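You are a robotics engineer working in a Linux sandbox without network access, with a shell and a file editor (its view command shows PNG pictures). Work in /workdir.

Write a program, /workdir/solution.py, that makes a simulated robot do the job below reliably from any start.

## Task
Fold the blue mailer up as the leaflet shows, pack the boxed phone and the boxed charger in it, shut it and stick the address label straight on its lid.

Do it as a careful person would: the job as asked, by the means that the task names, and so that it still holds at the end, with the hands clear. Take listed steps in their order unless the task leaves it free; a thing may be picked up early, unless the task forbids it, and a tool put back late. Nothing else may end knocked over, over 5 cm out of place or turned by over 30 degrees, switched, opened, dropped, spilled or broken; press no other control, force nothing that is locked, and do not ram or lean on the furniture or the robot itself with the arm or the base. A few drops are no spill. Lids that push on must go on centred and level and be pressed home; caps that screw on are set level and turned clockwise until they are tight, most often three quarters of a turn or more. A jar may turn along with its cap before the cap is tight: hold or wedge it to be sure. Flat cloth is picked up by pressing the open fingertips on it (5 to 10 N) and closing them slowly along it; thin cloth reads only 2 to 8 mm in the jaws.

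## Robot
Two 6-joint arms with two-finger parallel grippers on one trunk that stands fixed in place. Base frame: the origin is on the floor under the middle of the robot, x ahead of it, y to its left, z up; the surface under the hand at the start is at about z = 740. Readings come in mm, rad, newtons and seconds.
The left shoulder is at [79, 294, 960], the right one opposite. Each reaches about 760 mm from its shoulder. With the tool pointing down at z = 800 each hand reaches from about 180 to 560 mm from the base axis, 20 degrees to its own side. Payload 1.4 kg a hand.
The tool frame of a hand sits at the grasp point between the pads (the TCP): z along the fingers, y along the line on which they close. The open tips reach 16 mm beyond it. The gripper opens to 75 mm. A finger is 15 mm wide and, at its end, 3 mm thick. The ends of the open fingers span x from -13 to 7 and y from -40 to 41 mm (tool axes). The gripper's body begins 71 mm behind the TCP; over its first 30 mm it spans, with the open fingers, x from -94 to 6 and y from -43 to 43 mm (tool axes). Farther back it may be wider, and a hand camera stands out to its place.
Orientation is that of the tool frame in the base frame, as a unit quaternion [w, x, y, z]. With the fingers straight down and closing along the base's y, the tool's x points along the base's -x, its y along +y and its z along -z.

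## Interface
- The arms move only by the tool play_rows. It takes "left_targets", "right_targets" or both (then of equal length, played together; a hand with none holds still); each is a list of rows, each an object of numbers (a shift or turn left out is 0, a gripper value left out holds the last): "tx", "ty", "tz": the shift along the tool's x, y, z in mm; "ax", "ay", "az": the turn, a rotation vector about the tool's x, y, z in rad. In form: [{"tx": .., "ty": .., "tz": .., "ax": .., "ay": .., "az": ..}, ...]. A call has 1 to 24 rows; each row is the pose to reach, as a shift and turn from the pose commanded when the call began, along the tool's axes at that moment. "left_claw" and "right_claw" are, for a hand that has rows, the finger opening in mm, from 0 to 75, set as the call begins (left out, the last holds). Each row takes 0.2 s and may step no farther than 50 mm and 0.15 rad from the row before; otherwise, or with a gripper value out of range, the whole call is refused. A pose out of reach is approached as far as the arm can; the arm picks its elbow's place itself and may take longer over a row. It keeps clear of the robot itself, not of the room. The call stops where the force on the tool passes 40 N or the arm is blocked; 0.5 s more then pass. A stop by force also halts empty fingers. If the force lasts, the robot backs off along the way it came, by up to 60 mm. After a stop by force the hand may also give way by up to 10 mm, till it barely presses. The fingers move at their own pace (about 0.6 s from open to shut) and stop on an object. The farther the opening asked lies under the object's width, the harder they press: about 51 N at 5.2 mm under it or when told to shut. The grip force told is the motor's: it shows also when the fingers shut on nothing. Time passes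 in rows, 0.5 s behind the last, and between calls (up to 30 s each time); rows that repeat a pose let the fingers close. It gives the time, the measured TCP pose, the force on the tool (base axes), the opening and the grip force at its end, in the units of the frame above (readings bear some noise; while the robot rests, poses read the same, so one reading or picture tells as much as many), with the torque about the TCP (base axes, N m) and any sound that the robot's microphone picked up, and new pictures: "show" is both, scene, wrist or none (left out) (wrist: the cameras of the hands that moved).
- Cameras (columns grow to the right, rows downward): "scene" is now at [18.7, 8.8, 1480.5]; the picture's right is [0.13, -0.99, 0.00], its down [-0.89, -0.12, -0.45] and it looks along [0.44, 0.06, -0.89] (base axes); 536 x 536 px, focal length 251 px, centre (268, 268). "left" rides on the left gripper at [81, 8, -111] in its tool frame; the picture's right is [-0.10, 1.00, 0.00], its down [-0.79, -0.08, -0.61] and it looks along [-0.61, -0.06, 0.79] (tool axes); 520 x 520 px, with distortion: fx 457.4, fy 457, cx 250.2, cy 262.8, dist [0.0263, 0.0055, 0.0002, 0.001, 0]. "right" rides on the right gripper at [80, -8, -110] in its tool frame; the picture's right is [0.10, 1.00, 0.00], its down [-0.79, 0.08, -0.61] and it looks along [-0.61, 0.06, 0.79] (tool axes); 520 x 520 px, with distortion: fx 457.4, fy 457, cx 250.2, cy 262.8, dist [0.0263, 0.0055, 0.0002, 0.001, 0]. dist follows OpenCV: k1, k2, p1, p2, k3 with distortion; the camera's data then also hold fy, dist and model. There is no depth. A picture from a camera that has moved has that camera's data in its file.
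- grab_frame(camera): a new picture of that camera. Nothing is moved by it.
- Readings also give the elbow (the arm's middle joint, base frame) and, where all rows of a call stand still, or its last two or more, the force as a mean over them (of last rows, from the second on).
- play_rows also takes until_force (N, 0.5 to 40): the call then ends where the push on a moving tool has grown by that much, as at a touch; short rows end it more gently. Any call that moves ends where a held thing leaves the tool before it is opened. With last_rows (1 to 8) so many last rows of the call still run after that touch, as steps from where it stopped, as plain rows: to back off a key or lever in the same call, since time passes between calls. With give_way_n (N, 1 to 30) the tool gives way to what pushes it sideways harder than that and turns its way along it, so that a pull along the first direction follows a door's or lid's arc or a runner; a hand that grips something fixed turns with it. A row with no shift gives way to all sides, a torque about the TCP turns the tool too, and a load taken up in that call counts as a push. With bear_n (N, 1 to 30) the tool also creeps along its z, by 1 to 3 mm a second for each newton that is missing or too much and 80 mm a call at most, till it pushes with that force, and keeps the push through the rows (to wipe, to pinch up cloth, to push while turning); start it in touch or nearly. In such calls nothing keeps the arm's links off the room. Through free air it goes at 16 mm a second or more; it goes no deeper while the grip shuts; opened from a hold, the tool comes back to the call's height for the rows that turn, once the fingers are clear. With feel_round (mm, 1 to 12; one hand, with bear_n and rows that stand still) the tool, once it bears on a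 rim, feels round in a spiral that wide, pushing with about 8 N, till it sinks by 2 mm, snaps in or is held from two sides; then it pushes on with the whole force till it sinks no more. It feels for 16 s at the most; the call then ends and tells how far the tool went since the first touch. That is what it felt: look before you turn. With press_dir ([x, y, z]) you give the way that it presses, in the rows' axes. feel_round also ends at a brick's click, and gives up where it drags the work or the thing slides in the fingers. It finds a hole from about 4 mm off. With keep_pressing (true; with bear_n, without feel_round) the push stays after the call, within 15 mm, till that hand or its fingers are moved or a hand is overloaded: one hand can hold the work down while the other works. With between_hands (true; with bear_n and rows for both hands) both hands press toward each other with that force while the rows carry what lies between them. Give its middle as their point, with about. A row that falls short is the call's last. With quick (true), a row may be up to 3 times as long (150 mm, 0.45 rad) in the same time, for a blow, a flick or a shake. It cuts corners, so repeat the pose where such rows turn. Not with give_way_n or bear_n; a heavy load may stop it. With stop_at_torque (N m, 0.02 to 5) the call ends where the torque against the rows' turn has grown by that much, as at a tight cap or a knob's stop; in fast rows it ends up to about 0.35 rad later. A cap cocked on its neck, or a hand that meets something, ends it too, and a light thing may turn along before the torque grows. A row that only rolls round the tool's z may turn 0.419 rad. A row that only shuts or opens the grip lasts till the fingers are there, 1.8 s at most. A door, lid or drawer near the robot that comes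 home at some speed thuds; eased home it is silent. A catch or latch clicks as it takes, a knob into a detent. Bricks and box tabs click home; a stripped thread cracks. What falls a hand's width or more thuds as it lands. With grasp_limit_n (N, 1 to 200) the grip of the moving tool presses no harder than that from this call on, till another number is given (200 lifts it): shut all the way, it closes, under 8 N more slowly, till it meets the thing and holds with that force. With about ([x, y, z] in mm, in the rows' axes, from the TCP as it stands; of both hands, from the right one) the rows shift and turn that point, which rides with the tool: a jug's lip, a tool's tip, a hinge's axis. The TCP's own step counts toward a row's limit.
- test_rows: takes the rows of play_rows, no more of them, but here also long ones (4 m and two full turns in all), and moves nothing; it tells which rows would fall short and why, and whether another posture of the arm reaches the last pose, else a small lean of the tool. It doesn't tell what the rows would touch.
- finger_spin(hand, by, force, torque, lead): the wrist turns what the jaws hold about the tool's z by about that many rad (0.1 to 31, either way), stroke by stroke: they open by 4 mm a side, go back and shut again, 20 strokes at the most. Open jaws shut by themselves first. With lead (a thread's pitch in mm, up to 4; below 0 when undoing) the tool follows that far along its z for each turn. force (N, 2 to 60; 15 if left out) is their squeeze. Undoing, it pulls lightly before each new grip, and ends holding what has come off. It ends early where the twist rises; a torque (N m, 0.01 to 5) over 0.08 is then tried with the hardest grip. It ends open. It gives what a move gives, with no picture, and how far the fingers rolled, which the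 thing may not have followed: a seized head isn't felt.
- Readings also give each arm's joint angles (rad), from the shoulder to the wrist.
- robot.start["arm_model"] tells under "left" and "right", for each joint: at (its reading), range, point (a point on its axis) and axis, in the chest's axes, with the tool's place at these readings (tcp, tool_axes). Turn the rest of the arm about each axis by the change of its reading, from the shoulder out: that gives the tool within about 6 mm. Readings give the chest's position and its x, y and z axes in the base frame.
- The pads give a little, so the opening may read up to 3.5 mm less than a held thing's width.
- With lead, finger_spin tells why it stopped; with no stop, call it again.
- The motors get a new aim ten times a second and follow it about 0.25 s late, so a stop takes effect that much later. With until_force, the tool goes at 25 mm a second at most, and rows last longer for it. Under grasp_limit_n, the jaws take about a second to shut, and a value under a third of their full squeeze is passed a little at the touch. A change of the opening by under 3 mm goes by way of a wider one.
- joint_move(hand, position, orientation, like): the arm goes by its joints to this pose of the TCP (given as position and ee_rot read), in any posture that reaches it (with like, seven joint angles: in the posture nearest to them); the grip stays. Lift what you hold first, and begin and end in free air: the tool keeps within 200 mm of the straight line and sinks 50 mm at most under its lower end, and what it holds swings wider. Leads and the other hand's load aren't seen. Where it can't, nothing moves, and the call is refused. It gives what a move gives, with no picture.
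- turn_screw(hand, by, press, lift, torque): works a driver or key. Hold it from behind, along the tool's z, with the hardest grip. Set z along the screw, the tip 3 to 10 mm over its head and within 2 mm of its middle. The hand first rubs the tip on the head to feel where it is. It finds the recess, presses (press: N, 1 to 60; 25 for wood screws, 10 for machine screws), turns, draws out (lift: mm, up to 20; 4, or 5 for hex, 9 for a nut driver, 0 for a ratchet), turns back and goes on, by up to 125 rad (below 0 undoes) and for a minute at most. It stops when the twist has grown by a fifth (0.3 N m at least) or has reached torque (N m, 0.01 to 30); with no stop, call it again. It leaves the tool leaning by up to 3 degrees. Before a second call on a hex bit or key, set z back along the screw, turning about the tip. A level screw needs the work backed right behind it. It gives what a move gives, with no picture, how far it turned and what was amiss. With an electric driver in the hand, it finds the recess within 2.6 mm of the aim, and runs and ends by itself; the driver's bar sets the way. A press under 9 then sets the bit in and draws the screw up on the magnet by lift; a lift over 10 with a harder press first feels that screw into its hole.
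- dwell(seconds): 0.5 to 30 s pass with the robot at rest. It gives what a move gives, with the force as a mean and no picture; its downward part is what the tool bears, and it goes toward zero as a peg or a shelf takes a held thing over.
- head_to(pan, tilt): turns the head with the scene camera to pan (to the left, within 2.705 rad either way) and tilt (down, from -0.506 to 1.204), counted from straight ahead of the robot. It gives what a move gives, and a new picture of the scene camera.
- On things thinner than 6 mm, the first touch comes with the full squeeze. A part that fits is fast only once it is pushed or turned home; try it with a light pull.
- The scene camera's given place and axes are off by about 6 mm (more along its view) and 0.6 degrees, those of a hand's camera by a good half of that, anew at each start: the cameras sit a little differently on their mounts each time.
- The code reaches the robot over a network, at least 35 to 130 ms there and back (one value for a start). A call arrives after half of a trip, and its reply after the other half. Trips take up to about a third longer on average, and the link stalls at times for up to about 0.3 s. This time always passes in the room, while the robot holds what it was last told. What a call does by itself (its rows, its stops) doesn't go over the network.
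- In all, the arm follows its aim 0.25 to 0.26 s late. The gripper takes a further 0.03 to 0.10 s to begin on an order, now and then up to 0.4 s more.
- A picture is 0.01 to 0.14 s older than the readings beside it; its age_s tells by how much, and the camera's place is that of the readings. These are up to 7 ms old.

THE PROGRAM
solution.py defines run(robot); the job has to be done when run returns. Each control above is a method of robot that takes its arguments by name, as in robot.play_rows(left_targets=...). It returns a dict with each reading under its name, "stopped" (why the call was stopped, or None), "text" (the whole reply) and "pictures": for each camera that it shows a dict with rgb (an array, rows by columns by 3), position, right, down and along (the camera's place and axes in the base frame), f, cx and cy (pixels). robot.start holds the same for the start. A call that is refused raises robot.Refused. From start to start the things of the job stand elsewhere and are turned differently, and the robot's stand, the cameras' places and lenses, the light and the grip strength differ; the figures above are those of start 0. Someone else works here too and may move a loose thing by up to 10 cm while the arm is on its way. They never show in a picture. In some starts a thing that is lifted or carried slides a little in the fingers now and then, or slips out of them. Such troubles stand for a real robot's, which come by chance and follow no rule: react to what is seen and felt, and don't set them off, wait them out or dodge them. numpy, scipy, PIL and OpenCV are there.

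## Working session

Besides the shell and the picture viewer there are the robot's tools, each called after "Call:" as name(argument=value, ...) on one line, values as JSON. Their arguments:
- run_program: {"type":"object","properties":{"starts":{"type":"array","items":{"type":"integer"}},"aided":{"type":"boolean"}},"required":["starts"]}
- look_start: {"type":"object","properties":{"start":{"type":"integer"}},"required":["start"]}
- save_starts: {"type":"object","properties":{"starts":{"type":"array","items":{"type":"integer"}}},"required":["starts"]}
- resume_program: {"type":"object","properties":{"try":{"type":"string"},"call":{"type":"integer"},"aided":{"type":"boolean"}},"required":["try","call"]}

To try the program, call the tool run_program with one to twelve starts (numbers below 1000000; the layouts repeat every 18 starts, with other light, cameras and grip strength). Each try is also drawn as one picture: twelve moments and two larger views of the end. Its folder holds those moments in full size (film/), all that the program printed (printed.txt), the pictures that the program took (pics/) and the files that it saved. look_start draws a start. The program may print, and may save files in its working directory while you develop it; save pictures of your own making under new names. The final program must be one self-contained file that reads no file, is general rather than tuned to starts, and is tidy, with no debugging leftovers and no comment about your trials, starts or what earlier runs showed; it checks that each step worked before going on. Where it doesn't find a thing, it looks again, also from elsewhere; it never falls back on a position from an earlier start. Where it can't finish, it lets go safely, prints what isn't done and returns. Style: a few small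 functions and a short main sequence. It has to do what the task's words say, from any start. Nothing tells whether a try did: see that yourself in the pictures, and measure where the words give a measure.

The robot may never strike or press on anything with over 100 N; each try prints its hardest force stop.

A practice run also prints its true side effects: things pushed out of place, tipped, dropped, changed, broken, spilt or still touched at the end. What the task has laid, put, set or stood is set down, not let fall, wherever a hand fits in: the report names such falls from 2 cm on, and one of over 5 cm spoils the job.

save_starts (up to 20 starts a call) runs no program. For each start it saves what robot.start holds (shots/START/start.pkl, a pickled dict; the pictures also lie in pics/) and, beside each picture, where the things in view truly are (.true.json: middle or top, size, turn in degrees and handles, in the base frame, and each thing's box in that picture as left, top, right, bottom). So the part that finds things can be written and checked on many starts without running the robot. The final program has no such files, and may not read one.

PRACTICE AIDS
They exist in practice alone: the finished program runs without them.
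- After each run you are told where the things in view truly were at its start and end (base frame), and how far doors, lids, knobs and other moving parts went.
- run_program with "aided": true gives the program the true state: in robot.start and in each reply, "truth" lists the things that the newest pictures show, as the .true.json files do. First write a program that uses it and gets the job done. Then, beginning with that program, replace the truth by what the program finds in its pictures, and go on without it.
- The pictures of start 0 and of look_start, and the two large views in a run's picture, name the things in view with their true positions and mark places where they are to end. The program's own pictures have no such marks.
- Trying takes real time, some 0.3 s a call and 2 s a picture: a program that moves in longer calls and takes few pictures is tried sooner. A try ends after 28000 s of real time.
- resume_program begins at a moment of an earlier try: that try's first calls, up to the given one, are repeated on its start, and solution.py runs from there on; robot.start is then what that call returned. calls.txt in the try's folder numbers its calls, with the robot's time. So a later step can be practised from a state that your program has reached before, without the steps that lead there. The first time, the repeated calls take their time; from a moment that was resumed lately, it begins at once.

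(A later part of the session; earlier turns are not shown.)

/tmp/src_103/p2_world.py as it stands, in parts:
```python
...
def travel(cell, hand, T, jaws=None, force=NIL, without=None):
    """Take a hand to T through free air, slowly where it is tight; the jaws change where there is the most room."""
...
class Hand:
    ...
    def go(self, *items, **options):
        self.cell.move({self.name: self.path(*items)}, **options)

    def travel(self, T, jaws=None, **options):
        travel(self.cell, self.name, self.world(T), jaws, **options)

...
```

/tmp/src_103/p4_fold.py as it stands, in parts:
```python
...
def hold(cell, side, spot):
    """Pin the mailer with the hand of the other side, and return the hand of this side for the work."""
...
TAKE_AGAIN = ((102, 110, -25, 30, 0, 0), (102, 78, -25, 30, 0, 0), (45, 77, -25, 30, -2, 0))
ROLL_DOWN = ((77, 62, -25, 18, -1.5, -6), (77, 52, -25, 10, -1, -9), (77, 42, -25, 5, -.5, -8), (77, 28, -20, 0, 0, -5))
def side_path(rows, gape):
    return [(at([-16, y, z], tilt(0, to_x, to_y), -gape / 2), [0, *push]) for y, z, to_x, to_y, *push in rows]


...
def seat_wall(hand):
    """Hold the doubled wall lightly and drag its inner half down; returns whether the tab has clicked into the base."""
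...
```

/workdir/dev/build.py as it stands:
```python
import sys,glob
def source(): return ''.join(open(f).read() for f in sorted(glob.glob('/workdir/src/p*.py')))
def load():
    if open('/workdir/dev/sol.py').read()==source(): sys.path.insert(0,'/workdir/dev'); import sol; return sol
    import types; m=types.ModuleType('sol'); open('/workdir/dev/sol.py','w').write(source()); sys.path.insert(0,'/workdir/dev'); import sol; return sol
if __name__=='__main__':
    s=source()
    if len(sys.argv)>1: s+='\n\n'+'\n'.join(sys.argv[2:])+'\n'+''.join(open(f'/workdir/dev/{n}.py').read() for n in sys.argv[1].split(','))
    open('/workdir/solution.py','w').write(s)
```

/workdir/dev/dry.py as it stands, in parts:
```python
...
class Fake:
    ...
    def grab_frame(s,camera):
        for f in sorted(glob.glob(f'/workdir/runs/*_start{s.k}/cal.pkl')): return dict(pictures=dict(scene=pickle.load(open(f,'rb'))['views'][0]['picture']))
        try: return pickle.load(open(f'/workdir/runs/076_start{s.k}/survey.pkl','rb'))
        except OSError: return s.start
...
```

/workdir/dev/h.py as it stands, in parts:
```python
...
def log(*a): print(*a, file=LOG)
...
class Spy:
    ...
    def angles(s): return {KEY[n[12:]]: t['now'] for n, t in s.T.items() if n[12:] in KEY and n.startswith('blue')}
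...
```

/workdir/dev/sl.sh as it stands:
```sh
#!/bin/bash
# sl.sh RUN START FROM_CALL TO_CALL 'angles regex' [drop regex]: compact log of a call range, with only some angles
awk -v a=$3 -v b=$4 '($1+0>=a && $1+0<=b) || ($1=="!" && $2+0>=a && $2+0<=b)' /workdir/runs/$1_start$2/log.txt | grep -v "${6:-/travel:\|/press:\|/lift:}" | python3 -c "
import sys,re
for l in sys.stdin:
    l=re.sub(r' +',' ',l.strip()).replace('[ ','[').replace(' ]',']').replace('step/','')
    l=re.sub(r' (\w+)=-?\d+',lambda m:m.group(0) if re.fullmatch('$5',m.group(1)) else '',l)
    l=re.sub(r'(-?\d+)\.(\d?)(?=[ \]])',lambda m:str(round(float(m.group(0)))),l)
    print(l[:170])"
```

Call:
resume_program(try="103_start201", call=465, aided=true)

```text
start 201: the program ran to its end; ended at 1062 s after 70 calls; force stops 0; side effects: pc mailer is still touched; picture: runs/105_start201/film.png
truly, at the start (base frame, mm): blue mailer middle [367.0, 50.0, 741.0], turned -96.0 degrees; boxed phone middle [354.0, -320.0, 749.0], turned 104.0 degrees; blue mailer inside top [371.0, 50.0, 743.0], turned -96.0 degrees; boxed charger middle [474.0, -181.0, 750.0], turned -45.0 degrees; address label middle [468.0, 358.0, 815.0], turned -101.0 degrees; blue mailer right inner wall middle [347.0, -143.0, 741.0], turned to -0.0 degrees (shut 90.0, open 0.0); blue mailer right wall top middle [351.0, -109.0, 741.0], turned to -0.0 degrees (shut 90.0, open 0.0); blue mailer right outer wall middle [354.0, -74.0, 741.0], turned to -0.0 degrees (shut 90.0, open 0.0); blue mailer right front ear middle [274.0, -53.0, 741.0], turned to -0.0 degrees (shut 90.0, open 0.0); blue mailer right back ear middle [437.0, -70.0, 741.0], turned to 0.0 degrees (shut 90.0, open 0.0); blue mailer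 left front ear middle [298.0, 171.0, 741.0], turned to -0.0 degrees (shut 90.0, open 0.0); blue mailer left outer wall middle [380.0, 174.0, 741.0], turned to -0.0 degrees (shut 90.0, open 0.0); blue mailer front wall middle [285.0, 59.0, 741.0], turned to 0.0 degrees (shut 90.0, open 0.0); blue mailer left wall top middle [384.0, 209.0, 741.0], turned to -0.0 degrees (shut 90.0, open 0.0); blue mailer left inner wall middle [387.0, 243.0, 741.0], turned to -0.0 degrees (shut 90.0, open 0.0); blue mailer right lid wing middle [520.0, -71.0, 741.0], turned to 0.0 degrees (shut 90.0, open 0.0)
truly, at the end (base frame, mm): blue mailer middle [382.0, 22.0, 741.0], turned -87.0 degrees; boxed phone middle [354.0, -320.0, 749.0], turned 104.0 degrees; blue mailer inside top [386.0, 22.0, 743.0], turned -87.0 degrees; boxed charger middle [501.0, -244.0, 750.0], turned -45.0 degrees; address label middle [468.0, 358.0, 815.0], turned -101.0 degrees; blue mailer left inner wall middle [378.0, 108.0, 774.0], turned to 91.7 degrees (shut 90.0, open 0.0); blue mailer left outer wall middle [378.0, 115.0, 773.0], turned to 89.5 degrees (shut 90.0, open 0.0); blue mailer left front ear middle [346.0, 110.0, 774.0], turned to 89.4 degrees (shut 90.0, open 0.0); blue mailer left back ear middle [410.0, 113.0, 774.0], turned to 89.4 degrees (shut 90.0, open 0.0); blue mailer left wall top middle [378.0, 112.0, 805.0], turned to 87.6 degrees (shut 90.0, open 0.0); blue mailer front wall middle [327.0, 19.0, 773.0], turned to 84.0 degrees (shut 90.0, open 0.0); blue mailer back wall middle [437.0, 24.0, 773.0], turned to 83.7 degrees (shut 90.0, open 0.0); blue mailer lid middle [446.0, 25.0, 854.0], turned to -0.5 degrees (shut 90.0, open 0.0); blue mailer left lid wing middle [440.0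, 130.0, 854.0], turned to 3.2 degrees (shut 90.0, open 0.0); blue mailer right inner wall middle [386.0, -65.0, 774.0], turned to 91.4 degrees (shut 90.0, open 0.0); blue mailer right front ear middle [354.0, -70.0, 774.0], turned to 89.4 degrees (shut 90.0, open 0.0)
truly, parts that move: blue mailer right inner wall turns from 90 (shut) to 0 (open) degrees: -0 at the start, -0 to 109.4 on the way, 91.4 at the end; blue mailer right wall top turns from 90 (shut) to 0 (open) degrees: -0 at the start, -1.4 to 91.7 on the way, 88 at the end; blue mailer right outer wall turns from 90 (shut) to 0 (open) degrees: -0 at the start, -0.7 to 91.4 on the way, 89.5 at the end; blue mailer right front ear turns from 90 (shut) to 0 (open) degrees: -0 at the start, -24.7 to 172 on the way, 89.4 at the end; blue mailer right back ear turns from 90 (shut) to 0 (open) degrees: 0 at the start, -29.4 to 172 on the way, 89.4 at the end; blue mailer left front ear turns from 90 (shut) to 0 (open) degrees: -0 at the start, -24.7 to 172 on the way, 89.4 at the end; blue mailer left outer wall turns from 90 (shut) to 0 (open) degrees: -0 at the start, -0 to 91.5 on the way, 89.5 at the end; blue mailer front wall turns from 90 (shut) to 0 (open) degrees: 0 at the start, 0 to 148.3 on the way, 84 at the end
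pack the phone 535 M[382 22 2.2] lw=3 rw=6 lt=88 lo=90 lbe=89 li=92 lfe=89 rbe=89 rfe=89 F=84 B=84 ri=91 rt=88 ro=90
```

```bash
cd /workdir; python3 dev/sides.py 105; bash dev/sl.sh 105 201 470 535 'r[oti]|F|B' 'zzz' | cut -c1-130; python3 - <<'E'
calls={int(l.split()[0]):l.split() for l in open('/workdir/runs/105_start201/calls.txt')}
old={int(l.split()[0]):l.split() for l in open('/workdir/runs/103_start201/calls.txt')}
for c in (calls,old): print(' '.join(f"{n}:{float(c[n][1])-float(c[n-1][1]):.1f}{c[n][3][0]}" for n in range(470,535) if n in c and n-1 in c))
E
```

```text
201 r@478 S: 0/15/30 0/15/35 0/15/38 0/2/15 R: 0/2/15 0/0/15 53/6/20 52/6/20 90/9/22 B: 91/17/33 91/29/36 91/39/36 91/51/36 90/65/34 85/80/35 F: 90/91/53 89/92/70 90/69/109 Z: 90/69/109 CLICK
470 TRACK ['s', 'l'] err [1 0 0] rbe:93/89 (0.1s)
472 hold/press:578 l [-8 36 10] e[2 -2 0] w0 g39 r7 | M[382 26 2] F=84 B=83
473 hold/press:579 l [-10 40 5] e[0 2 1] w0 g38 r17 | M[382 26 2] F=84 B=83
476 travel/travel:519 r [-29 -222 26] e[-2 -2 -2] w30 g0 r3 | M[382 26 2] F=84 B=83
478 fold_side/start_side:1324 r [-28 -222 7] e[-2 -1 -2] w30 g0 r4 | M[382 26 2] F=84 B=83
479 fold_side/start_side:1325 r [-29 -206 2] e[-2 3 -1] w31 g5 r11 | M[382 26 2] F=84 B=83
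480 fold_side/start_side:1327 r [-27 -165 46] e[0 28 1] w30 g0 r4 | M[382 26 2] F=84 B=83 ri=2
481 fold_side/start_side:1332 r [-28 -178 62] e[0 -1 0] w30 g0 r4 | M[382 26 2] F=84 B=83 ri=2
482 travel/travel:519 r [-28 -221 27] e[-1 0 0] w30 g0 r4 | M[382 26 2] F=84 B=83 ri=2
484 fold_side/start_side:1324 r [-28 -222 7] e[0 -2 -2] w30 g0 r1 | M[382 26 2] F=84 B=83 ri=2
485 fold_side/start_side:1325 r [-28 -205 2] e[-1 4 0] w31 g4 r10 | M[382 26 2] F=84 B=83 ri=2
486 fold_side/start_side:1327 r [-27 -188 44] e[0 4 -1] w30 g2 r6 | M[382 26 2] F=84 B=83 ri=30 rt=15
487 fold_side/start_side:1330 r [-27 -185 47] e[0 4 0] w30 g2 r7 | M[382 26 2] F=84 B=83 ri=35 rt=15
488 fold_side/start_side:1330 r [-27 -182 49] e[0 3 -2] w30 g2 r5 | M[382 26 2] F=84 B=83 ri=38 rt=15
489 fold_side/start_side:1332 r [-28 -198 64] e[-1 -3 0] w30 g0 r4 | M[382 26 2] F=84 B=83 ri=15 rt=2
490 travel/travel:518 r [-25 -204 59] e[0 -3 1] w30 g0 r8 | M[382 26 2] F=84 B=83 ri=15 rt=2
491 travel/travel:519 r [-17 -243 25] e[-1 -4 1] w0 g39 r7 | M[382 26 2] F=84 B=83 ri=15 rt=2
493 fold_side/raise_side:1356 r [-17 -236 3] e[-1 -1 -1] w0 g39 r5 | M[381 26 2] F=84 B=83 ri=15 rt=2
494 fold_side/raise_side:1357 r [-14 -224 6] e[2 0 2] w0 g38 r9 | M[381 26 2] F=84 B=83 ri=15
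496 fold_side/raise_side:1358 r [-17 -143 78] e[-1 -3 -4] w0 g39 r3 | M[381 26 2] F=84 B=83 ri=20 rt=6 ro=53
498 fold_side/raise_side:1360 r [-16 -155 57] e[0 -2 0] w28 g0 r6 | M[381 26 2] F=84 B=83 ri=20 rt=6 ro=52
499 fold_side/raise_side:1361 r [-16 -101 82] e[0 6 3] w28 g0 r5 | M[381 26 2] F=84 B=83 ri=22 rt=9 ro=90
500 fold_side/bend_top:1379 r [-16 -94 78] e[0 6 1] w28 g0 r8 | M[381 26 2] F=84 B=83 ri=33 rt=17 ro=91
501 fold_side/bend_top:1379 r [-16 -91 74] e[0 5 1] w28 g0 r7 | M[381 26 2] F=84 B=83 ri=36 rt=29 ro=91
502 fold_side/bend_top:1379 r [-16 -89 70] e[0 4 1] w28 g0 r7 | M[381 26 2] F=84 B=83 ri=36 rt=39 ro=91
503 fold_side/bend_top:1379 r [-16 -89 67] e[0 4 0] w28 g1 r7 | M[381 26 2] F=84 B=83 ri=36 rt=51 ro=91
504 fold_side/bend_top:1379 r [-16 -89 63] e[0 2 -1] w28 g0 r6 | M[381 26 2] F=84 B=83 ri=34 rt=65 ro=90
505 fold_side/bend_top:1379 r [-16 -91 58] e[0 0 -2] w28 g1 r6 | M[381 26 2] F=84 B=83 ri=35 rt=80 ro=85
! 506 ['stopped in row 2 (right hand): the held thing left the tool; the commanded pose is now the measured one']
507 fold_side:1398 r [-18 -86 54] e[-2 0 -5] w16 g8 r7 | M[382 27 2] F=84 B=83 ri=53 rt=91 ro=90
508 fold_side:1399 r [-25 -86 38] e[-9 0 -12] w18 g1 r4 | M[382 27 2] F=84 B=83 ri=70 rt=92 ro=89
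509 fold_side:1400 r [-26 -90 17] e[-10 -4 -11] w18 g0 r5 | M[382 27 2] F=84 B=83 ri=109 rt=69 ro=90
510 fold_side/seat_wall:1416 r [-30 -88 18] e[-1 -2 -3] w18 g0 r5 | M[382 27 2] F=84 B=83 ri=109 rt=69 ro=90
511 fold_side/seat_wall:1417 r [-29 -89 27] e[0 1 1] w11 g0 r4 | M[382 27 2] F=84 B=83 ri=109 rt=69 ro=90
512 fold_side/seat_wall:1423 r [-31 -91 26] e[-2 -1 0] w15 g0 r3 | M[382 26 2] F=84 B=83 ri=109 rt=69 ro=90
513 fold_side/seat_wall:1424 r [-31 -90 26] e[-2 0 0] w11 g0 r5 | M[382 26 2] F=84 B=83 ri=109 rt=69 ro=90
514 fold_side/seat_wall:1425 r [-32 -94 25] e[-3 -4 -1] w11 g4 r12 | M[382 26 2] F=84 B=83 ri=109 rt=69 ro=90
! 515 ['heard: click']
515 fold_side/seat_wall:1426 r [-27 -100 2] e[2 -10 -20] w11 g4 r13 | M[382 22 2] F=84 B=83 ri=98 rt=82 ro=90
516 fold_side/seat_wall:1427 r [-26 -95 3] e[1 5 1] w10 g0 r7 | M[382 22 2] F=84 B=83 ri=98 rt=82 ro=90
517 fold_side/seat_wall:1428 r [-26 -97 4] e[0 -2 1] w22 g0 r1 | M[382 22 2] F=84 B=83 ri=98 rt=81 ro=90
518 fold_side/seat_wall:1429 r [-36 -95 60] e[-2 2 1] w22 g0 r3 | M[382 22 2] F=84 B=84 ri=98 rt=81 ro=90
520 stand_by/travel:518 r [-29 -147 96] e[0 -2 0] w22 g0 r1 | M[382 22 2] F=84 B=84 ri=98 rt=81 ro=90
522 stand_by/travel:519 r [12 -196 232] e[0 -2 -1] w75 g0 r4 | M[382 22 2] F=84 B=84 ri=98 rt=81 ro=90
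524 TRACK ['s', 'r'] err [1 1 0] F:85/84 B:83/84 ri:91/98 rt:88/81 (0.2s)
526 travel/travel:519 r [-16 -91 85] e[-2 -1 -3] w0 g39 r2 | M[382 22 2] F=84 B=84 ri=98 rt=81 ro=90
528 fold_side/press:578 r [-15 -92 72] e[-1 -2 -2] w0 g39 r3 | M[382 22 2] F=84 B=84 ri=98 rt=81 ro=90
529 fold_side/press:579 r [-18 -92 65] e[-4 -2 -3] w0 g38 r15 | M[382 22 2] F=84 B=84 ri=92 rt=88 ro=90
530 fold_side/lift:587 r [-17 -92 91] e[1 0 1] w0 g39 r3 | M[382 22 2] F=84 B=84 ri=91 rt=88 ro=90
531 stand_by/travel:518 r [-38 -95 128] e[-1 0 0] w0 g39 r5 | M[382 22 2] F=84 B=84 ri=91 rt=88 ro=90
533 stand_by/travel:519 r [8 -195 232] e[0 -2 -2] w75 g0 r9 | M[382 22 2] F=84 B=84 ri=91 rt=88 ro=90
535 TRACK ['s', 'r'] err [1 0 1] Lid:-6/-0 F:85/84 B:87/84 ro:90/90 (0.4s)
470:0.2g 471:2.4p 472:0.9p 473:1.9p 474:0.9j 475:5.5p 476:2.1p 477:1.0p 478:0.9p 479:2.3p 480:3.1p 481:1.7p 482:1.3p 483:1.1p 484:0.9p 485:2.5p 486:3.3p 487:0.8p 488:0.9p 489:1.5p 490:1.0p 491:2.0p 492:1.0p 493:0.9p 494:1.5p 495:5.6p 496:1.4p 497:1.3p 498:0.8p 499:2.5p 500:1.3p 501:1.0p 502:1.1p 503:0.8p 504:0.9p 505:0.9p 506:1.3p 507:1.6p 508:1.8p 509:2.5p 510:1.5p 511:1.6p 512:1.3p 513:2.4p 514:1.1p 515:2.1p 516:1.2p 517:1.1p 518:1.3p 519:0.8j 520:1.9p 521:5.5p 522:0.9p 523:0.1g 524:0.1g 525:6.2p 526:1.3p 527:1.0p 528:0.9p 529:1.9p 530:2.1p 531:1.6p 532:5.5p 533:2.1p 534:0.1g
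470:0.9p 471:1.9p 472:5.9p 473:2.2p 474:1.0p 475:0.9p 476:2.3p 477:3.1p 478:1.7p 479:1.2p 480:1.1p 481:0.8p 482:2.5p 483:3.2p 484:0.8p 485:0.9p 486:1.5p 487:1.0p 488:2.1p 489:1.1p 490:1.1p 491:1.4p 492:5.6p 493:1.4p 494:1.3p 495:0.9p 496:2.4p 497:1.1p 498:1.1p 499:0.8p 500:0.9p 501:0.9p 502:0.8p 503:0.9p 504:1.3p 505:2.0p 506:1.8p 507:1.7p 508:1.5p 509:2.1p 510:1.3p 511:2.2p 512:1.1p 513:2.1p 514:1.3p 515:1.6p 516:2.8p 517:1.6p 518:2.3p 519:2.0p 520:1.8p 521:1.3p 522:2.2p 523:1.3p 524:2.3p 525:1.6p 526:1.7p 527:2.9p 528:1.4p 529:2.8p 530:1.5p 531:1.0p 532:1.9p 533:0.9j 534:3.2p
```

```bash
cd /workdir; python3 dev/build.py h "UNTIL=11" "TRIES=1" "RESUME=('103_start201',541)"
```

```text
(no output)
```

Call:
resume_program(try="103_start201", call=541, aided=true)

```text
start 201: the program ran to its end; ended at 1184 s after 57 calls; force stops 1, the hardest at 40 N; side effects: none; picture: runs/106_start201/film.png
truly, at the start (base frame, mm): blue mailer middle [367.0, 50.0, 741.0], turned -96.0 degrees; boxed phone middle [354.0, -320.0, 749.0], turned 104.0 degrees; blue mailer inside top [371.0, 50.0, 743.0], turned -96.0 degrees; boxed charger middle [474.0, -181.0, 750.0], turned -45.0 degrees; address label middle [468.0, 358.0, 815.0], turned -101.0 degrees; blue mailer right inner wall middle [347.0, -143.0, 741.0], turned to -0.0 degrees (shut 90.0, open 0.0); blue mailer right wall top middle [351.0, -109.0, 741.0], turned to -0.0 degrees (shut 90.0, open 0.0); blue mailer right outer wall middle [354.0, -74.0, 741.0], turned to -0.0 degrees (shut 90.0, open 0.0); blue mailer right front ear middle [274.0, -53.0, 741.0], turned to -0.0 degrees (shut 90.0, open 0.0); blue mailer right back ear middle [437.0, -70.0, 741.0], turned to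 0.0 degrees (shut 90.0, open 0.0); blue mailer left front ear middle [298.0, 171.0, 741.0], turned to -0.0 degrees (shut 90.0, open 0.0); blue mailer left outer wall middle [380.0, 174.0, 741.0], turned to -0.0 degrees (shut 90.0, open 0.0); blue mailer front wall middle [285.0, 59.0, 741.0], turned to 0.0 degrees (shut 90.0, open 0.0); blue mailer left wall top middle [384.0, 209.0, 741.0], turned to -0.0 degrees (shut 90.0, open 0.0); blue mailer left inner wall middle [387.0, 243.0, 741.0], turned to -0.0 degrees (shut 90.0, open 0.0); blue mailer right lid wing middle [520.0, -71.0, 741.0], turned to 0.0 degrees (shut 90.0, open 0.0)
truly, at the end (base frame, mm): blue mailer middle [381.0, 4.0, 741.0], turned -88.0 degrees; boxed phone middle [354.0, -320.0, 749.0], turned 104.0 degrees; blue mailer inside top [385.0, 4.0, 743.0], turned -88.0 degrees; boxed charger middle [501.0, -244.0, 750.0], turned -45.0 degrees; address label middle [468.0, 358.0, 815.0], turned -101.0 degrees; blue mailer right lid wing middle [447.0, -99.0, 854.0], turned to 6.1 degrees (shut 90.0, open 0.0); blue mailer left lid wing middle [441.0, 111.0, 854.0], turned to 3.3 degrees (shut 90.0, open 0.0); blue mailer right inner wall middle [385.0, -99.0, 807.0], turned to 70.6 degrees (shut 90.0, open 0.0); blue mailer right wall top middle [386.0, -128.0, 794.0], turned to 40.5 degrees (shut 90.0, open 0.0); blue mailer tuck flap middle [456.0, 7.0, 931.0], turned to -0.9 degrees (shut 90.0, open 0.0); blue mailer left wall top middle [378.0, 94.0, 805.0], turned to 87.5 degrees (shut 90.0, open 0.0); blue mailer right outer wall middle [385.0, -109.0, 766.0], turned to 51.6 degrees (shut 90.0, open 0.0); blue mailer right back ear middle [417.0, -85.0, 774.0], turned to 88.5 degrees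 (shut 90.0, open 0.0); blue mailer left back ear middle [411.0, 95.0, 774.0], turned to 89.4 degrees (shut 90.0, open 0.0); blue mailer left outer wall middle [378.0, 98.0, 773.0], turned to 89.5 degrees (shut 90.0, open 0.0); blue mailer lid middle [446.0, 6.0, 854.0], turned to -0.0 degrees (shut 90.0, open 0.0)
truly, parts that move: blue mailer right inner wall turns from 90 (shut) to 0 (open) degrees: -0 at the start, -0 to 118.2 on the way, 70.6 at the end; blue mailer right wall top turns from 90 (shut) to 0 (open) degrees: -0 at the start, -1.7 to 71.6 on the way, 40.5 at the end; blue mailer right outer wall turns from 90 (shut) to 0 (open) degrees: -0 at the start, -0 to 91.1 on the way, 51.6 at the end; blue mailer right front ear turns from 90 (shut) to 0 (open) degrees: -0 at the start, -0 to 98.4 on the way, 88.5 at the end; blue mailer right back ear turns from 90 (shut) to 0 (open) degrees: 0 at the start, 0 to 97 on the way, 88.5 at the end; blue mailer left front ear turns from 90 (shut) to 0 (open) degrees: -0 at the start, -0 to 89.4 on the way, 89.4 at the end; blue mailer left outer wall turns from 90 (shut) to 0 (open) degrees: -0 at the start, -0 to 89.5 on the way, 89.5 at the end; blue mailer front wall turns from 90 (shut) to 0 (open) degrees: 0 at the start, 0 to 84.2 on the way, 83.4 at the end
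fold the right wall FAILED Trouble('it does not work') 598 M[381 4 2.0] lw=3 rw=6 ri=71 rt=40 lt=88 lbe=89 lo=90 ro=52 li=92 rbe=88 F=83 lfe=89 B=83 rfe=88
```

```bash
cd /workdir; bash dev/sl.sh 106 201 541 600 'r[oti]|F|B|r.e' 'stand_by' | cut -c1-140
```

```text
545 travel/travel:519 l [-10 41 85] e[0 3 -4] w0 g39 r3 | M[380 15 2] ri=70 rt=40 ro=52 rbe=88 F=84 B=83
547 TRACK ['s', 'l'] err [0 0 0] (0.1s)
549 hold/press:578 l [-11 37 8] e[-1 -1 -2] w0 g38 r7 | M[381 15 2] ri=70 rt=40 ro=52 rbe=88 F=84 B=83 rfe=88
550 hold/press:579 l [-11 38 5] e[-1 0 1] w0 g39 r18 | M[381 14 2] ri=70 rt=40 ro=52 rbe=88 F=84 B=83 rfe=88
552 travel/travel:519 r [-17 -127 96] e[-1 1 1] w60 g0 r2 | M[381 14 2] ri=70 rt=40 ro=51 rbe=88 F=84 B=83 rfe=88
553 fold_side:1390 r [-17 -70 63] e[-1 1 1] w60 g1 r8 | M[381 14 2] ri=70 rt=40 ro=90 rbe=91 F=84 B=83 rfe=91
554 fold_side:1391 r [-17 -78 56] e[-1 0 0] w40 g0 r2 | M[381 14 2] ri=70 rt=40 ro=90 rbe=90 F=84 B=83 rfe=90
555 fold_side:1398 r [-22 -90 51] e[-6 -4 -8] w13 g19 r6 | M[381 14 2] ri=111 rt=56 ro=89 rbe=89 F=84 B=83 rfe=89
556 fold_side:1399 r [-37 -91 31] e[-21 -5 -20] w18 g0 r6 | M[381 14 2] ri=111 rt=61 ro=90 rbe=89 F=84 B=83 rfe=89
557 fold_side:1400 r [-31 -89 17] e[-15 -3 -11] w18 g0 r5 | M[381 14 2] ri=111 rt=61 ro=90 rbe=89 F=84 B=83 rfe=89
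558 fold_side/seat_wall:1416 r [-30 -87 19] e[-1 0 -2] w18 g1 r9 | M[381 14 2] ri=110 rt=60 ro=90 rbe=89 F=84 B=83 rfe=89
559 fold_side/seat_wall:1417 r [-28 -90 27] e[0 0 1] w13 g0 r4 | M[381 14 2] ri=116 rt=61 ro=90 rbe=90 F=84 B=83 rfe=90
560 fold_side/seat_wall:1416 r [-28 -87 23] e[0 0 2] w18 g1 r7 | M[381 14 2] ri=108 rt=60 ro=89 rbe=89 F=84 B=83 rfe=89
561 fold_side/seat_wall:1417 r [-28 -90 28] e[1 0 2] w10 g1 r5 | M[381 14 2] ri=117 rt=61 ro=90 rbe=90 F=84 B=83 rfe=90
562 fold_side/seat_wall:1423 r [-28 -90 28] e[0 0 2] w16 g1 r4 | M[381 14 2] ri=114 rt=60 ro=90 rbe=90 F=84 B=83 rfe=90
563 fold_side/seat_wall:1424 r [-28 -90 28] e[0 0 2] w10 g1 r3 | M[381 14 2] ri=116 rt=61 ro=90 rbe=90 F=84 B=83 rfe=90
564 fold_side/seat_wall:1425 r [-30 -96 27] e[-1 -6 1] w11 g3 r4 | M[381 13 2] ri=118 rt=61 ro=90 rbe=90 F=84 B=83 rfe=90
565 fold_side/seat_wall:1426 r [-25 -104 2] e[4 -14 -20] w11 g3 r12 | M[382 6 3] ri=110 rt=70 ro=90 rbe=90 F=84 B=83 rfe=90
566 fold_side/seat_wall:1427 r [-24 -100 3] e[1 4 1] w10 g0 r4 | M[382 6 3] ri=110 rt=70 ro=90 rbe=90 F=84 B=83 rfe=90
567 fold_side/seat_wall:1423 r [-33 -96 21] e[-4 -6 -5] w15 g1 r4 | M[381 6 3] ri=112 rt=60 ro=90 rbe=90 F=84 B=83 rfe=90
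568 fold_side/seat_wall:1424 r [-34 -96 24] e[-5 -6 -2] w14 g1 r5 | M[381 6 3] ri=113 rt=61 ro=90 rbe=90 F=84 B=83 rfe=90
569 fold_side/seat_wall:1425 r [-34 -107 24] e[-5 -17 -2] w11 g3 r7 | M[381 4 3] ri=117 rt=63 ro=90 rbe=90 F=84 B=83 rfe=90
570 fold_side/seat_wall:1426 r [-31 -111 2] e[-2 -21 -20] w11 g4 r16 | M[381 1 3] ri=112 rt=68 ro=90 rbe=90 F=84 B=83 rfe=90
571 fold_side/seat_wall:1427 r [-30 -105 4] e[1 6 1] w11 g0 r4 | M[381 1 3] ri=112 rt=68 ro=90 rbe=90 F=84 B=83 rfe=90
572 fold_side/seat_wall:1423 r [-34 -101 20] e[-5 -11 -6] w15 g2 r6 | M[381 1 3] ri=113 rt=60 ro=90 rbe=90 F=84 B=83 rfe=90
573 fold_side/seat_wall:1424 r [-35 -103 21] e[-6 -13 -5] w10 g5 r5 | M[381 1 3] ri=118 rt=62 ro=90 rbe=90 F=84 B=83 rfe=90
574 fold_side/seat_wall:1425 r [-35 -105 21] e[-6 -15 -5] w10 g6 r6 | M[381 1 3] ri=118 rt=62 ro=90 rbe=90 F=84 B=83 rfe=90
575 fold_side/seat_wall:1426 r [-32 -107 2] e[-3 -17 -20] w10 g6 r16 | M[381 1 3] ri=109 rt=71 ro=90 rbe=90 F=83 B=83 rfe=90
576 fold_side/seat_wall:1427 r [-32 -104 3] e[0 3 2] w10 g6 r5 | M[381 1 3] ri=109 rt=71 ro=90 rbe=90 F=83 B=83 rfe=90
577 fold_side/seat_wall:1423 r [-34 -100 19] e[-6 -10 -7] w15 g2 r3 | M[381 1 3] ri=113 rt=61 ro=90 rbe=90 F=83 B=83 rfe=90
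! 578 ['stopped in row 4 (left hand): the force on the tool passed its limit at 40 N (the readings are from after the stop); the commanded p
! 579 ['stopped in row 2 (right hand): the held thing left the tool; the commanded pose is now the measured one']
580 fold_side/seat_wall:1424 r [-36 -100 23] e[-7 -10 -3] w10 g3 r5 | M[380 4 2] ri=117 rt=63 ro=90 rbe=90 F=83 B=83 rfe=90
581 fold_side/seat_wall:1425 r [-36 -102 23] e[-6 -12 -3] w10 g3 r6 | M[380 4 2] ri=117 rt=63 ro=90 rbe=90 F=83 B=83 rfe=90
! 582 ['stopped in row 8 (right hand): the held thing left the tool; the commanded pose is now the measured one']
! 583 ['stopped in row 2 (right hand): the held thing left the tool; the commanded pose is now the measured one']
584 fold_side/seat_wall:1426 r [-31 -104 1] e[-2 -14 -21] w10 g4 r19 | M[381 4 2] ri=115 rt=65 ro=90 rbe=90 F=83 B=83 rfe=90
585 fold_side/seat_wall:1427 r [-31 -101 3] e[0 3 2] w9 g4 r8 | M[381 4 2] ri=115 rt=65 ro=90 rbe=90 F=83 B=83 rfe=90
586 fold_side/seat_wall:1428 r [-31 -106 4] e[0 -5 1] w21 g0 r2 | M[381 4 2] ri=115 rt=65 ro=90 rbe=90 F=83 B=83 rfe=90
587 fold_side/seat_wall:1429 r [-35 -100 57] e[4 6 -2] w22 g1 r3 | M[381 4 2] ri=92 rt=47 ro=86 rbe=89 F=83 B=83 rfe=89
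593 TRACK ['s', 'r'] err [1 1 0] ri:62/71 rt:45/40 ro:52/52 F:84/83 B:83/83 (1.4s)
594 run/let_go:1812 l [-12 42 5] e[1 1 0] w0 g0 r12 | M[381 4 2] ri=71 rt=40 ro=52 rbe=88 F=83 B=83 rfe=88
595 release/lift:587 l [-10 44 90] e[1 2 0] w0 g0 r5 | M[381 4 2] ri=71 rt=40 ro=52 rbe=88 F=83 B=83 rfe=88
```

```bash
cd /workdir; cat > dev/x_ridge.py <<'E'
def experiment(cell):
    side=-1
    hand=hold(cell,side,'base')
    path = side_path(TAKE_AGAIN, 60)
    hand.travel(path[0][0], 60)
    hand.go(*path[1:], step=8)
    hand.go(*side_path([(65, 77, -25, 42, -1.5, 0)], 40), jaws=40, step=8, hold=1)
    hand.go(*side_path([(77, 68, -25, 45, -1.5, 0)], 25), jaws=25, step=8, hold=1)
    for z,i,d in ((62,2,3),(60,2.5,8),(58,3,14),(58,3.5,19),(57,4,24)):
        hand.go(*side_path([(77, z, -25, 45, -i, -d)], 25), step=4, hold=1)
    cell.robot.grab_frame(camera='right')
    hand.go(*side_path([(77, 62, -25, 45, -1.5, -1)], 25), step=4, hold=1)
    path = side_path(ROLL_DOWN, 18)
    hand.go(path[0], jaws=18, step=6, hold=1)
    hand.go(path[1], step=5)
    hand.go(*path[2:], step=5)
    log('SEATED',seat_wall(hand))
E
python3 dev/build.py h,x_ridge "RESUME=('103_start201',541)"
```

```text
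(no output)
```

Call:
resume_program(try="103_start201", call=541, aided=true)

```text
start 201: the program ran to its end; ended at 1183 s after 64 calls; force stops 0; side effects: pc mailer is still touched; pc mailer right side is still touched; pc mailer right inner is still touched; picture: runs/107_start201/film.png
truly, at the start (base frame, mm): blue mailer middle [367.0, 50.0, 741.0], turned -96.0 degrees; boxed phone middle [354.0, -320.0, 749.0], turned 104.0 degrees; blue mailer inside top [371.0, 50.0, 743.0], turned -96.0 degrees; boxed charger middle [474.0, -181.0, 750.0], turned -45.0 degrees; address label middle [468.0, 358.0, 815.0], turned -101.0 degrees; blue mailer right inner wall middle [347.0, -143.0, 741.0], turned to -0.0 degrees (shut 90.0, open 0.0); blue mailer right wall top middle [351.0, -109.0, 741.0], turned to -0.0 degrees (shut 90.0, open 0.0); blue mailer right outer wall middle [354.0, -74.0, 741.0], turned to -0.0 degrees (shut 90.0, open 0.0); blue mailer right front ear middle [274.0, -53.0, 741.0], turned to -0.0 degrees (shut 90.0, open 0.0); blue mailer right back ear middle [437.0, -70.0, 741.0], turned to 0.0 degrees (shut 90.0, open 0.0); blue mailer left front ear middle [298.0, 171.0, 741.0], turned to -0.0 degrees (shut 90.0, open 0.0); blue mailer left outer wall middle [380.0, 174.0, 741.0], turned to -0.0 degrees (shut 90.0, open 0.0); blue mailer front wall middle [285.0, 59.0, 741.0], turned to 0.0 degrees (shut 90.0, open 0.0); blue mailer left wall top middle [384.0, 209.0, 741.0], turned to -0.0 degrees (shut 90.0, open 0.0); blue mailer left inner wall middle [387.0, 243.0, 741.0], turned to -0.0 degrees (shut 90.0, open 0.0); blue mailer right lid wing middle [520.0, -71.0, 741.0], turned to 0.0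 degrees (shut 90.0, open 0.0)
truly, at the end (base frame, mm): blue mailer middle [376.0, 3.0, 741.0], turned -87.0 degrees; boxed phone middle [354.0, -320.0, 749.0], turned 104.0 degrees; blue mailer inside top [380.0, 3.0, 743.0], turned -87.0 degrees; boxed charger middle [501.0, -244.0, 750.0], turned -45.0 degrees; blue mailer right wall top middle [380.0, -94.0, 807.0], turned to 34.4 degrees (shut 90.0, open 0.0); blue mailer right front ear middle [348.0, -88.0, 773.0], turned to 88.7 degrees (shut 90.0, open 0.0); blue mailer left inner wall middle [372.0, 90.0, 774.0], turned to 91.9 degrees (shut 90.0, open 0.0); blue mailer right inner wall middle [379.0, -68.0, 791.0], turned to 98.9 degrees (shut 90.0, open 0.0); blue mailer left outer wall middle [371.0, 97.0, 773.0], turned to 89.5 degrees (shut 90.0, open 0.0); blue mailer left front ear middle [340.0, 92.0, 773.0], turned to 89.4 degrees (shut 90.0, open 0.0); blue mailer right outer wall middle [380.0, -93.0, 773.0], turned to 84.4 degrees (shut 90.0, open 0.0); blue mailer left back ear middle [403.0, 95.0, 774.0], turned to 89.4 degrees (shut 90.0, open 0.0); blue mailer front wall middle [321.0, 1.0, 773.0], turned to 84.8 degrees (shut 90.0, open 0.0); blue mailer left wall top middle [372.0, 93.0, 805.0], turned to 87.4 degrees (shut 90.0, open 0.0); blue mailer back wall middle [430.0, 6.0, 773.0], turned to 84.6 degrees (shut 90.0, open 0.0); blue mailer right back ear middle [411.0, -86.0, 774.0], turned to 88.5 degrees (shut 90.0, open 0.0)
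truly, parts that move: blue mailer right inner wall turns from 90 (shut) to 0 (open) degrees: -0 at the start, -0 to 128.4 on the way, 98.9 at the end; blue mailer right wall top turns from 90 (shut) to 0 (open) degrees: -0 at the start, -0 to 74.8 on the way, 34.4 at the end; blue mailer right outer wall turns from 90 (shut) to 0 (open) degrees: -0 at the start, -0 to 90.5 on the way, 84.4 at the end; blue mailer right front ear turns from 90 (shut) to 0 (open) degrees: -0 at the start, -0 to 90.2 on the way, 88.7 at the end; blue mailer right back ear turns from 90 (shut) to 0 (open) degrees: 0 at the start, 0 to 90.2 on the way, 88.5 at the end; blue mailer left front ear turns from 90 (shut) to 0 (open) degrees: -0 at the start, -0 to 89.4 on the way, 89.4 at the end; blue mailer left outer wall turns from 90 (shut) to 0 (open) degrees: -0 at the start, -0 to 89.5 on the way, 89.5 at the end; blue mailer front wall turns from 90 (shut) to 0 (open) degrees: 0 at the start, 0 to 84.8 on the way, 84.8 at the end
prepare 605 M[376 3 2.8] lw=3 rw=6 ri=99 rt=34 lt=87 lbe=89 lo=90 ro=84 li=92 rbe=88 lfe=89 F=85 B=85 rfe=89
```

```bash
cd /workdir; bash dev/sl.sh 107 201 551 620 'r[oti]|F|B' 'stand_by' | cut -c1-140
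```

```text
552 travel/travel:519 r [-17 -127 96] e[-1 1 2] w60 g0 r8 | M[381 14 2] ri=70 rt=40 ro=51 F=84 B=83
553 run/experiment:2031 r [-16 -69 62] e[0 2 0] w60 g0 r6 | M[381 14 2] ri=70 rt=40 ro=90 F=84 B=83
554 run/experiment:2032 r [-16 -80 61] e[0 0 -3] w40 g0 r1 | M[381 14 2] ri=70 rt=40 ro=90 F=84 B=83
555 run/experiment:2033 r [-17 -90 57] e[-1 -4 -2] w25 g1 r5 | M[381 14 2] ri=78 rt=41 ro=86 F=84 B=83
556 run/experiment:2035 r [-18 -88 50] e[-2 -2 -3] w25 g2 r5 | M[381 14 2] ri=85 rt=53 ro=87 F=84 B=83
557 run/experiment:2035 r [-19 -89 47] e[-3 -3 -4] w26 g4 r11 | M[381 14 2] ri=83 rt=59 ro=87 F=84 B=83
558 run/experiment:2035 r [-19 -89 43] e[-3 -3 -6] w26 g16 r19 | M[381 14 2] ri=81 rt=70 ro=88 F=84 B=83
559 run/experiment:2035 r [-20 -89 42] e[-4 -3 -7] w26 g16 r24 | M[381 14 2] ri=82 rt=74 ro=88 F=84 B=83
560 run/experiment:2035 r [-19 -89 42] e[-3 -3 -6] w27 g16 r24 | M[381 14 2] ri=82 rt=75 ro=88 F=84 B=83
! 562 ['stopped in row 5 (right hand): the held thing left the tool; the commanded pose is now the measured one']
563 run/experiment:2037 r [-15 -86 52] e[1 -1 -1] w26 g15 r2 | M[383 18 2] ri=122 rt=4 ro=84 F=84 B=84
! 564 ['stopped in row 6 (right hand): the held thing left the tool; the commanded pose is now the measured one']
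! 565 ['stopped in row 2 (right hand): the held thing left the tool; the commanded pose is now the measured one']
566 run/experiment:2039 r [-17 -83 55] e[-1 2 -5] w18 g1 r7 | M[383 21 3] ri=119 rt=25 ro=88 F=84 B=84
567 run/experiment:2040 r [-30 -82 35] e[-14 3 -16] w18 g2 r4 | M[382 21 3] ri=128 rt=36 ro=90 F=84 B=84
568 run/experiment:2041 r [-30 -82 20] e[-14 4 -8] w18 g2 r6 | M[382 21 3] ri=126 rt=42 ro=90 F=84 B=84
569 experiment/seat_wall:1416 r [-30 -81 18] e[-1 6 -3] w17 g1 r5 | M[382 21 3] ri=125 rt=43 ro=90 F=84 B=84
! 570 ['stopped in row 3 (right hand): the held thing left the tool; the commanded pose is now the measured one']
571 experiment/seat_wall:1417 r [-29 -84 29] e[0 6 3] w14 g1 r5 | M[381 18 2] ri=123 rt=49 ro=90 F=84 B=84
572 experiment/seat_wall:1416 r [-29 -83 24] e[0 4 3] w18 g1 r9 | M[381 18 2] ri=123 rt=44 ro=90 F=84 B=84
! 573 ['stopped in row 4 (right hand): the held thing left the tool; the commanded pose is now the measured one']
574 experiment/seat_wall:1417 r [-27 -86 31] e[2 4 5] w12 g5 r1 | M[380 17 2] ri=124 rt=50 ro=90 F=84 B=84
575 experiment/seat_wall:1423 r [-27 -86 31] e[2 4 5] w15 g0 r6 | M[380 17 2] ri=122 rt=49 ro=90 F=84 B=84
! 576 ['stopped in row 3 (right hand): the held thing left the tool; the commanded pose is now the measured one']
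! 577 ['stopped in row 2 (right hand): the held thing left the tool; the commanded pose is now the measured one']
578 experiment/seat_wall:1424 r [-28 -88 30] e[1 2 4] w10 g15 r1 | M[380 16 3] ri=123 rt=54 ro=90 F=84 B=84
579 experiment/seat_wall:1425 r [-30 -97 30] e[0 -7 4] w11 g3 r7 | M[379 12 3] ri=121 rt=59 ro=90 F=84 B=84
580 experiment/seat_wall:1426 r [-25 -104 2] e[4 -14 -20] w11 g4 r11 | M[379 6 4] ri=119 rt=60 ro=90 F=84 B=84
581 experiment/seat_wall:1427 r [-24 -100 3] e[1 4 1] w10 g0 r7 | M[379 6 4] ri=119 rt=60 ro=90 F=84 B=84
582 experiment/seat_wall:1423 r [-30 -96 20] e[-1 -6 -6] w15 g1 r6 | M[378 7 4] ri=122 rt=50 ro=90 F=84 B=84
! 583 ['stopped in row 7 (right hand): the held thing left the tool; the commanded pose is now the measured one']
! 584 ['stopped in row 1 (right hand): the held thing left the tool; the commanded pose is now the measured one']
585 experiment/seat_wall:1424 r [-33 -97 23] e[-4 -7 -3] w9 g35 r7 | M[378 7 2] ri=123 rt=56 ro=90 F=85 B=85
586 experiment/seat_wall:1425 r [-35 -108 23] e[-6 -18 -3] w9 g11 r9 | M[377 2 2] ri=122 rt=58 ro=90 F=85 B=85
587 experiment/seat_wall:1426 r [-32 -111 2] e[-3 -21 -20] w12 g2 r14 | M[377 0 3] ri=120 rt=60 ro=90 F=85 B=85
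588 experiment/seat_wall:1427 r [-32 -106 3] e[1 5 1] w11 g1 r4 | M[377 0 3] ri=120 rt=60 ro=90 F=85 B=85
589 experiment/seat_wall:1423 r [-34 -101 19] e[-5 -11 -7] w15 g2 r6 | M[376 0 3] ri=122 rt=50 ro=90 F=85 B=84
590 experiment/seat_wall:1424 r [-35 -103 20] e[-6 -13 -6] w10 g10 r6 | M[376 1 2] ri=122 rt=57 ro=90 F=85 B=84
! 591 ['stopped in row 1 (right hand): the held thing left the tool; the commanded pose is now the measured one']
! 592 ['stopped in row 3 (right hand): the held thing left the tool; the commanded pose is now the measured one']
593 experiment/seat_wall:1425 r [-36 -104 21] e[-6 -14 -5] w9 g7 r9 | M[376 2 2] ri=120 rt=60 ro=90 F=85 B=84
594 experiment/seat_wall:1426 r [-33 -107 3] e[-4 -17 -19] w10 g10 r16 | M[376 2 2] ri=119 rt=61 ro=90 F=85 B=84
595 experiment/seat_wall:1427 r [-34 -104 4] e[0 3 1] w9 g9 r3 | M[376 2 2] ri=119 rt=61 ro=90 F=85 B=84
596 experiment/seat_wall:1423 r [-37 -100 23] e[-8 -10 -3] w15 g2 r6 | M[376 2 2] ri=123 rt=50 ro=90 F=85 B=84
! 597 ['stopped in row 5 (right hand): the held thing left the tool; the commanded pose is now the measured one']
! 598 ['stopped in row 3 (right hand): the held thing left the tool; the commanded pose is now the measured one']
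! 599 ['stopped in row 4 (right hand): the held thing left the tool; the commanded pose is now the measured one']
600 experiment/seat_wall:1424 r [-39 -100 24] e[-10 -10 -2] w10 g4 r6 | M[375 3 2] ri=120 rt=59 ro=90 F=85 B=85
601 experiment/seat_wall:1425 r [-38 -103 24] e[-8 -13 -2] w10 g4 r8 | M[376 3 2] ri=120 rt=60 ro=90 F=85 B=85
602 experiment/seat_wall:1426 r [-34 -105 1] e[-5 -15 -21] w10 g4 r19 | M[376 3 3] ri=119 rt=61 ro=90 F=85 B=85
603 experiment/seat_wall:1427 r [-35 -102 3] e[-1 4 2] w10 g4 r7 | M[376 3 3] ri=119 rt=61 ro=90 F=85 B=85
604 experiment/seat_wall:1428 r [-35 -106 4] e[0 -4 1] w22 g0 r3 | M[376 3 3] ri=119 rt=60 ro=90 F=85 B=85
605 experiment/seat_wall:1429 r [-41 -102 61] e[2 4 1] w22 g1 r4 | M[376 3 3] ri=99 rt=34 ro=84 F=85 B=85
```

```bash
cd /workdir; cat > dev/x_ridge.py <<'E'
def experiment(cell):
    side=-1
    hand=hold(cell,side,'base')
    path = side_path(TAKE_AGAIN, 60)
    hand.travel(path[0][0], 60)
    hand.go(*path[1:], step=8)
    top=lambda:cell.robot.angles()['top',side]
    for lean in (45,57):
        hand.go(*side_path([(65, 78, -25, lean-3, -1.5, 0)], 40), jaws=40, step=8, hold=1)
        g=25 if lean==45 else 30
        hand.go(*side_path([(77, 68, -25, lean, -1.5, 0)], g), jaws=g, step=8, hold=1)
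        for gape,i,d in ((0,2,14),(4,2,16),(8,2,18),(12,2,20),(16,2,22)):
            hand.go(*side_path([(77, 58, -25, lean, -i, -d)], g+gape), jaws=g+gape, step=4, hold=1)
        ok=top()>84
        cell.robot.grab_frame(camera='right')
        hand.go(*side_path([(77, 60, -25, lean, -1.5, -2)], g+16), step=4)
        hand.go(*side_path([(58, 75, -25, lean-5, -1.5, 0)], 50), jaws=50, step=8, hold=1)
        if ok: break
    hand.go(*side_path([(61, 67, -25, 30, -1.5, 0)], 40), jaws=40, step=8, hold=1)
    path = side_path(ROLL_DOWN, 18)
    hand.go(path[0], jaws=18, step=6, hold=1)
    hand.go(path[1], step=5)
    hand.go(*path[2:], step=5)
    if top()>64: log('SEATED',seat_wall(hand))
E
python3 dev/build.py h,x_ridge "RESUME=('103_start201',541)"
```

```text
(no output)
```

Call:
resume_program(try="103_start201", call=541, aided=true)

```text
start 201: the program ran to its end; ended at 1156 s after 49 calls; force stops 0; side effects: pc mailer is still touched; picture: runs/108_start201/film.png
truly, at the start (base frame, mm): blue mailer middle [367.0, 50.0, 741.0], turned -96.0 degrees; boxed phone middle [354.0, -320.0, 749.0], turned 104.0 degrees; blue mailer inside top [371.0, 50.0, 743.0], turned -96.0 degrees; boxed charger middle [474.0, -181.0, 750.0], turned -45.0 degrees; address label middle [468.0, 358.0, 815.0], turned -101.0 degrees; blue mailer right inner wall middle [347.0, -143.0, 741.0], turned to -0.0 degrees (shut 90.0, open 0.0); blue mailer right wall top middle [351.0, -109.0, 741.0], turned to -0.0 degrees (shut 90.0, open 0.0); blue mailer right outer wall middle [354.0, -74.0, 741.0], turned to -0.0 degrees (shut 90.0, open 0.0); blue mailer right front ear middle [274.0, -53.0, 741.0], turned to -0.0 degrees (shut 90.0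, open 0.0); blue mailer right back ear middle [437.0, -70.0, 741.0], turned to 0.0 degrees (shut 90.0, open 0.0); blue mailer left front ear middle [298.0, 171.0, 741.0], turned to -0.0 degrees (shut 90.0, open 0.0); blue mailer left outer wall middle [380.0, 174.0, 741.0], turned to -0.0 degrees (shut 90.0, open 0.0); blue mailer front wall middle [285.0, 59.0, 741.0], turned to 0.0 degrees (shut 90.0, open 0.0); blue mailer left wall top middle [384.0, 209.0, 741.0], turned to -0.0 degrees (shut 90.0, open 0.0); blue mailer left inner wall middle [387.0, 243.0, 741.0], turned to -0.0 degrees (shut 90.0, open 0.0); blue mailer right lid wing middle [520.0, -71.0, 741.0], turned to 0.0 degrees (shut 90.0, open 0.0)
truly, at the end (base frame, mm): blue mailer middle [381.0, 7.0, 741.0], turned -87.0 degrees; boxed phone middle [354.0, -320.0, 749.0], turned 104.0 degrees; blue mailer inside top [385.0, 8.0, 743.0], turned -87.0 degrees; boxed charger middle [501.0, -244.0, 750.0], turned -45.0 degrees; blue mailer right wall top middle [385.0, -83.0, 805.0], turned to 78.9 degrees (shut 90.0, open 0.0); blue mailer right front ear middle [353.0, -84.0, 774.0], turned to 89.4 degrees (shut 90.0, open 0.0); blue mailer left inner wall middle [377.0, 94.0, 774.0], turned to 91.8 degrees (shut 90.0, open 0.0); blue mailer left outer wall middle [377.0, 101.0, 773.0], turned to 89.5 degrees (shut 90.0, open 0.0); blue mailer left front ear middle [345.0, 96.0, 774.0], turned to 89.4 degrees (shut 90.0, open 0.0); blue mailer right inner wall middle [385.0, -79.0, 775.0], turned to 100.4 degrees (shut 90.0, open 0.0); blue mailer right outer wall middle [385.0, -86.0, 773.0], turned to 89.6 degrees (shut 90.0, open 0.0); blue mailer left back ear middle [409.0, 99.0, 774.0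], turned to 89.4 degrees (shut 90.0, open 0.0); blue mailer left wall top middle [377.0, 98.0, 805.0], turned to 87.5 degrees (shut 90.0, open 0.0); blue mailer front wall middle [326.0, 5.0, 773.0], turned to 83.6 degrees (shut 90.0, open 0.0); blue mailer right back ear middle [418.0, -81.0, 774.0], turned to 89.4 degrees (shut 90.0, open 0.0); blue mailer back wall middle [436.0, 10.0, 773.0], turned to 83.4 degrees (shut 90.0, open 0.0)
truly, parts that move: blue mailer right inner wall turns from 90 (shut) to 0 (open) degrees: -0 at the start, -0 to 109.5 on the way, 100.4 at the end; blue mailer right wall top turns from 90 (shut) to 0 (open) degrees: -0 at the start, -0 to 90.6 on the way, 78.9 at the end; blue mailer right outer wall turns from 90 (shut) to 0 (open) degrees: -0 at the start, -0 to 90.6 on the way, 89.6 at the end; blue mailer right front ear turns from 90 (shut) to 0 (open) degrees: -0 at the start, -0 to 92.7 on the way, 89.4 at the end; blue mailer right back ear turns from 90 (shut) to 0 (open) degrees: 0 at the start, 0 to 92.6 on the way, 89.4 at the end; blue mailer left front ear turns from 90 (shut) to 0 (open) degrees: -0 at the start, -0 to 89.4 on the way, 89.4 at the end; blue mailer left outer wall turns from 90 (shut) to 0 (open) degrees: -0 at the start, -0 to 89.5 on the way, 89.5 at the end; blue mailer front wall turns from 90 (shut) to 0 (open) degrees: 0 at the start, 0 to 83.9 on the way, 83.6 at the end
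prepare 590 M[381 7 2.5] lw=3 rw=6 ri=100 rt=79 lt=88 lbe=89 lo=90 ro=90 li=92 rbe=89 lfe=89 F=84 B=83 rfe=89
```

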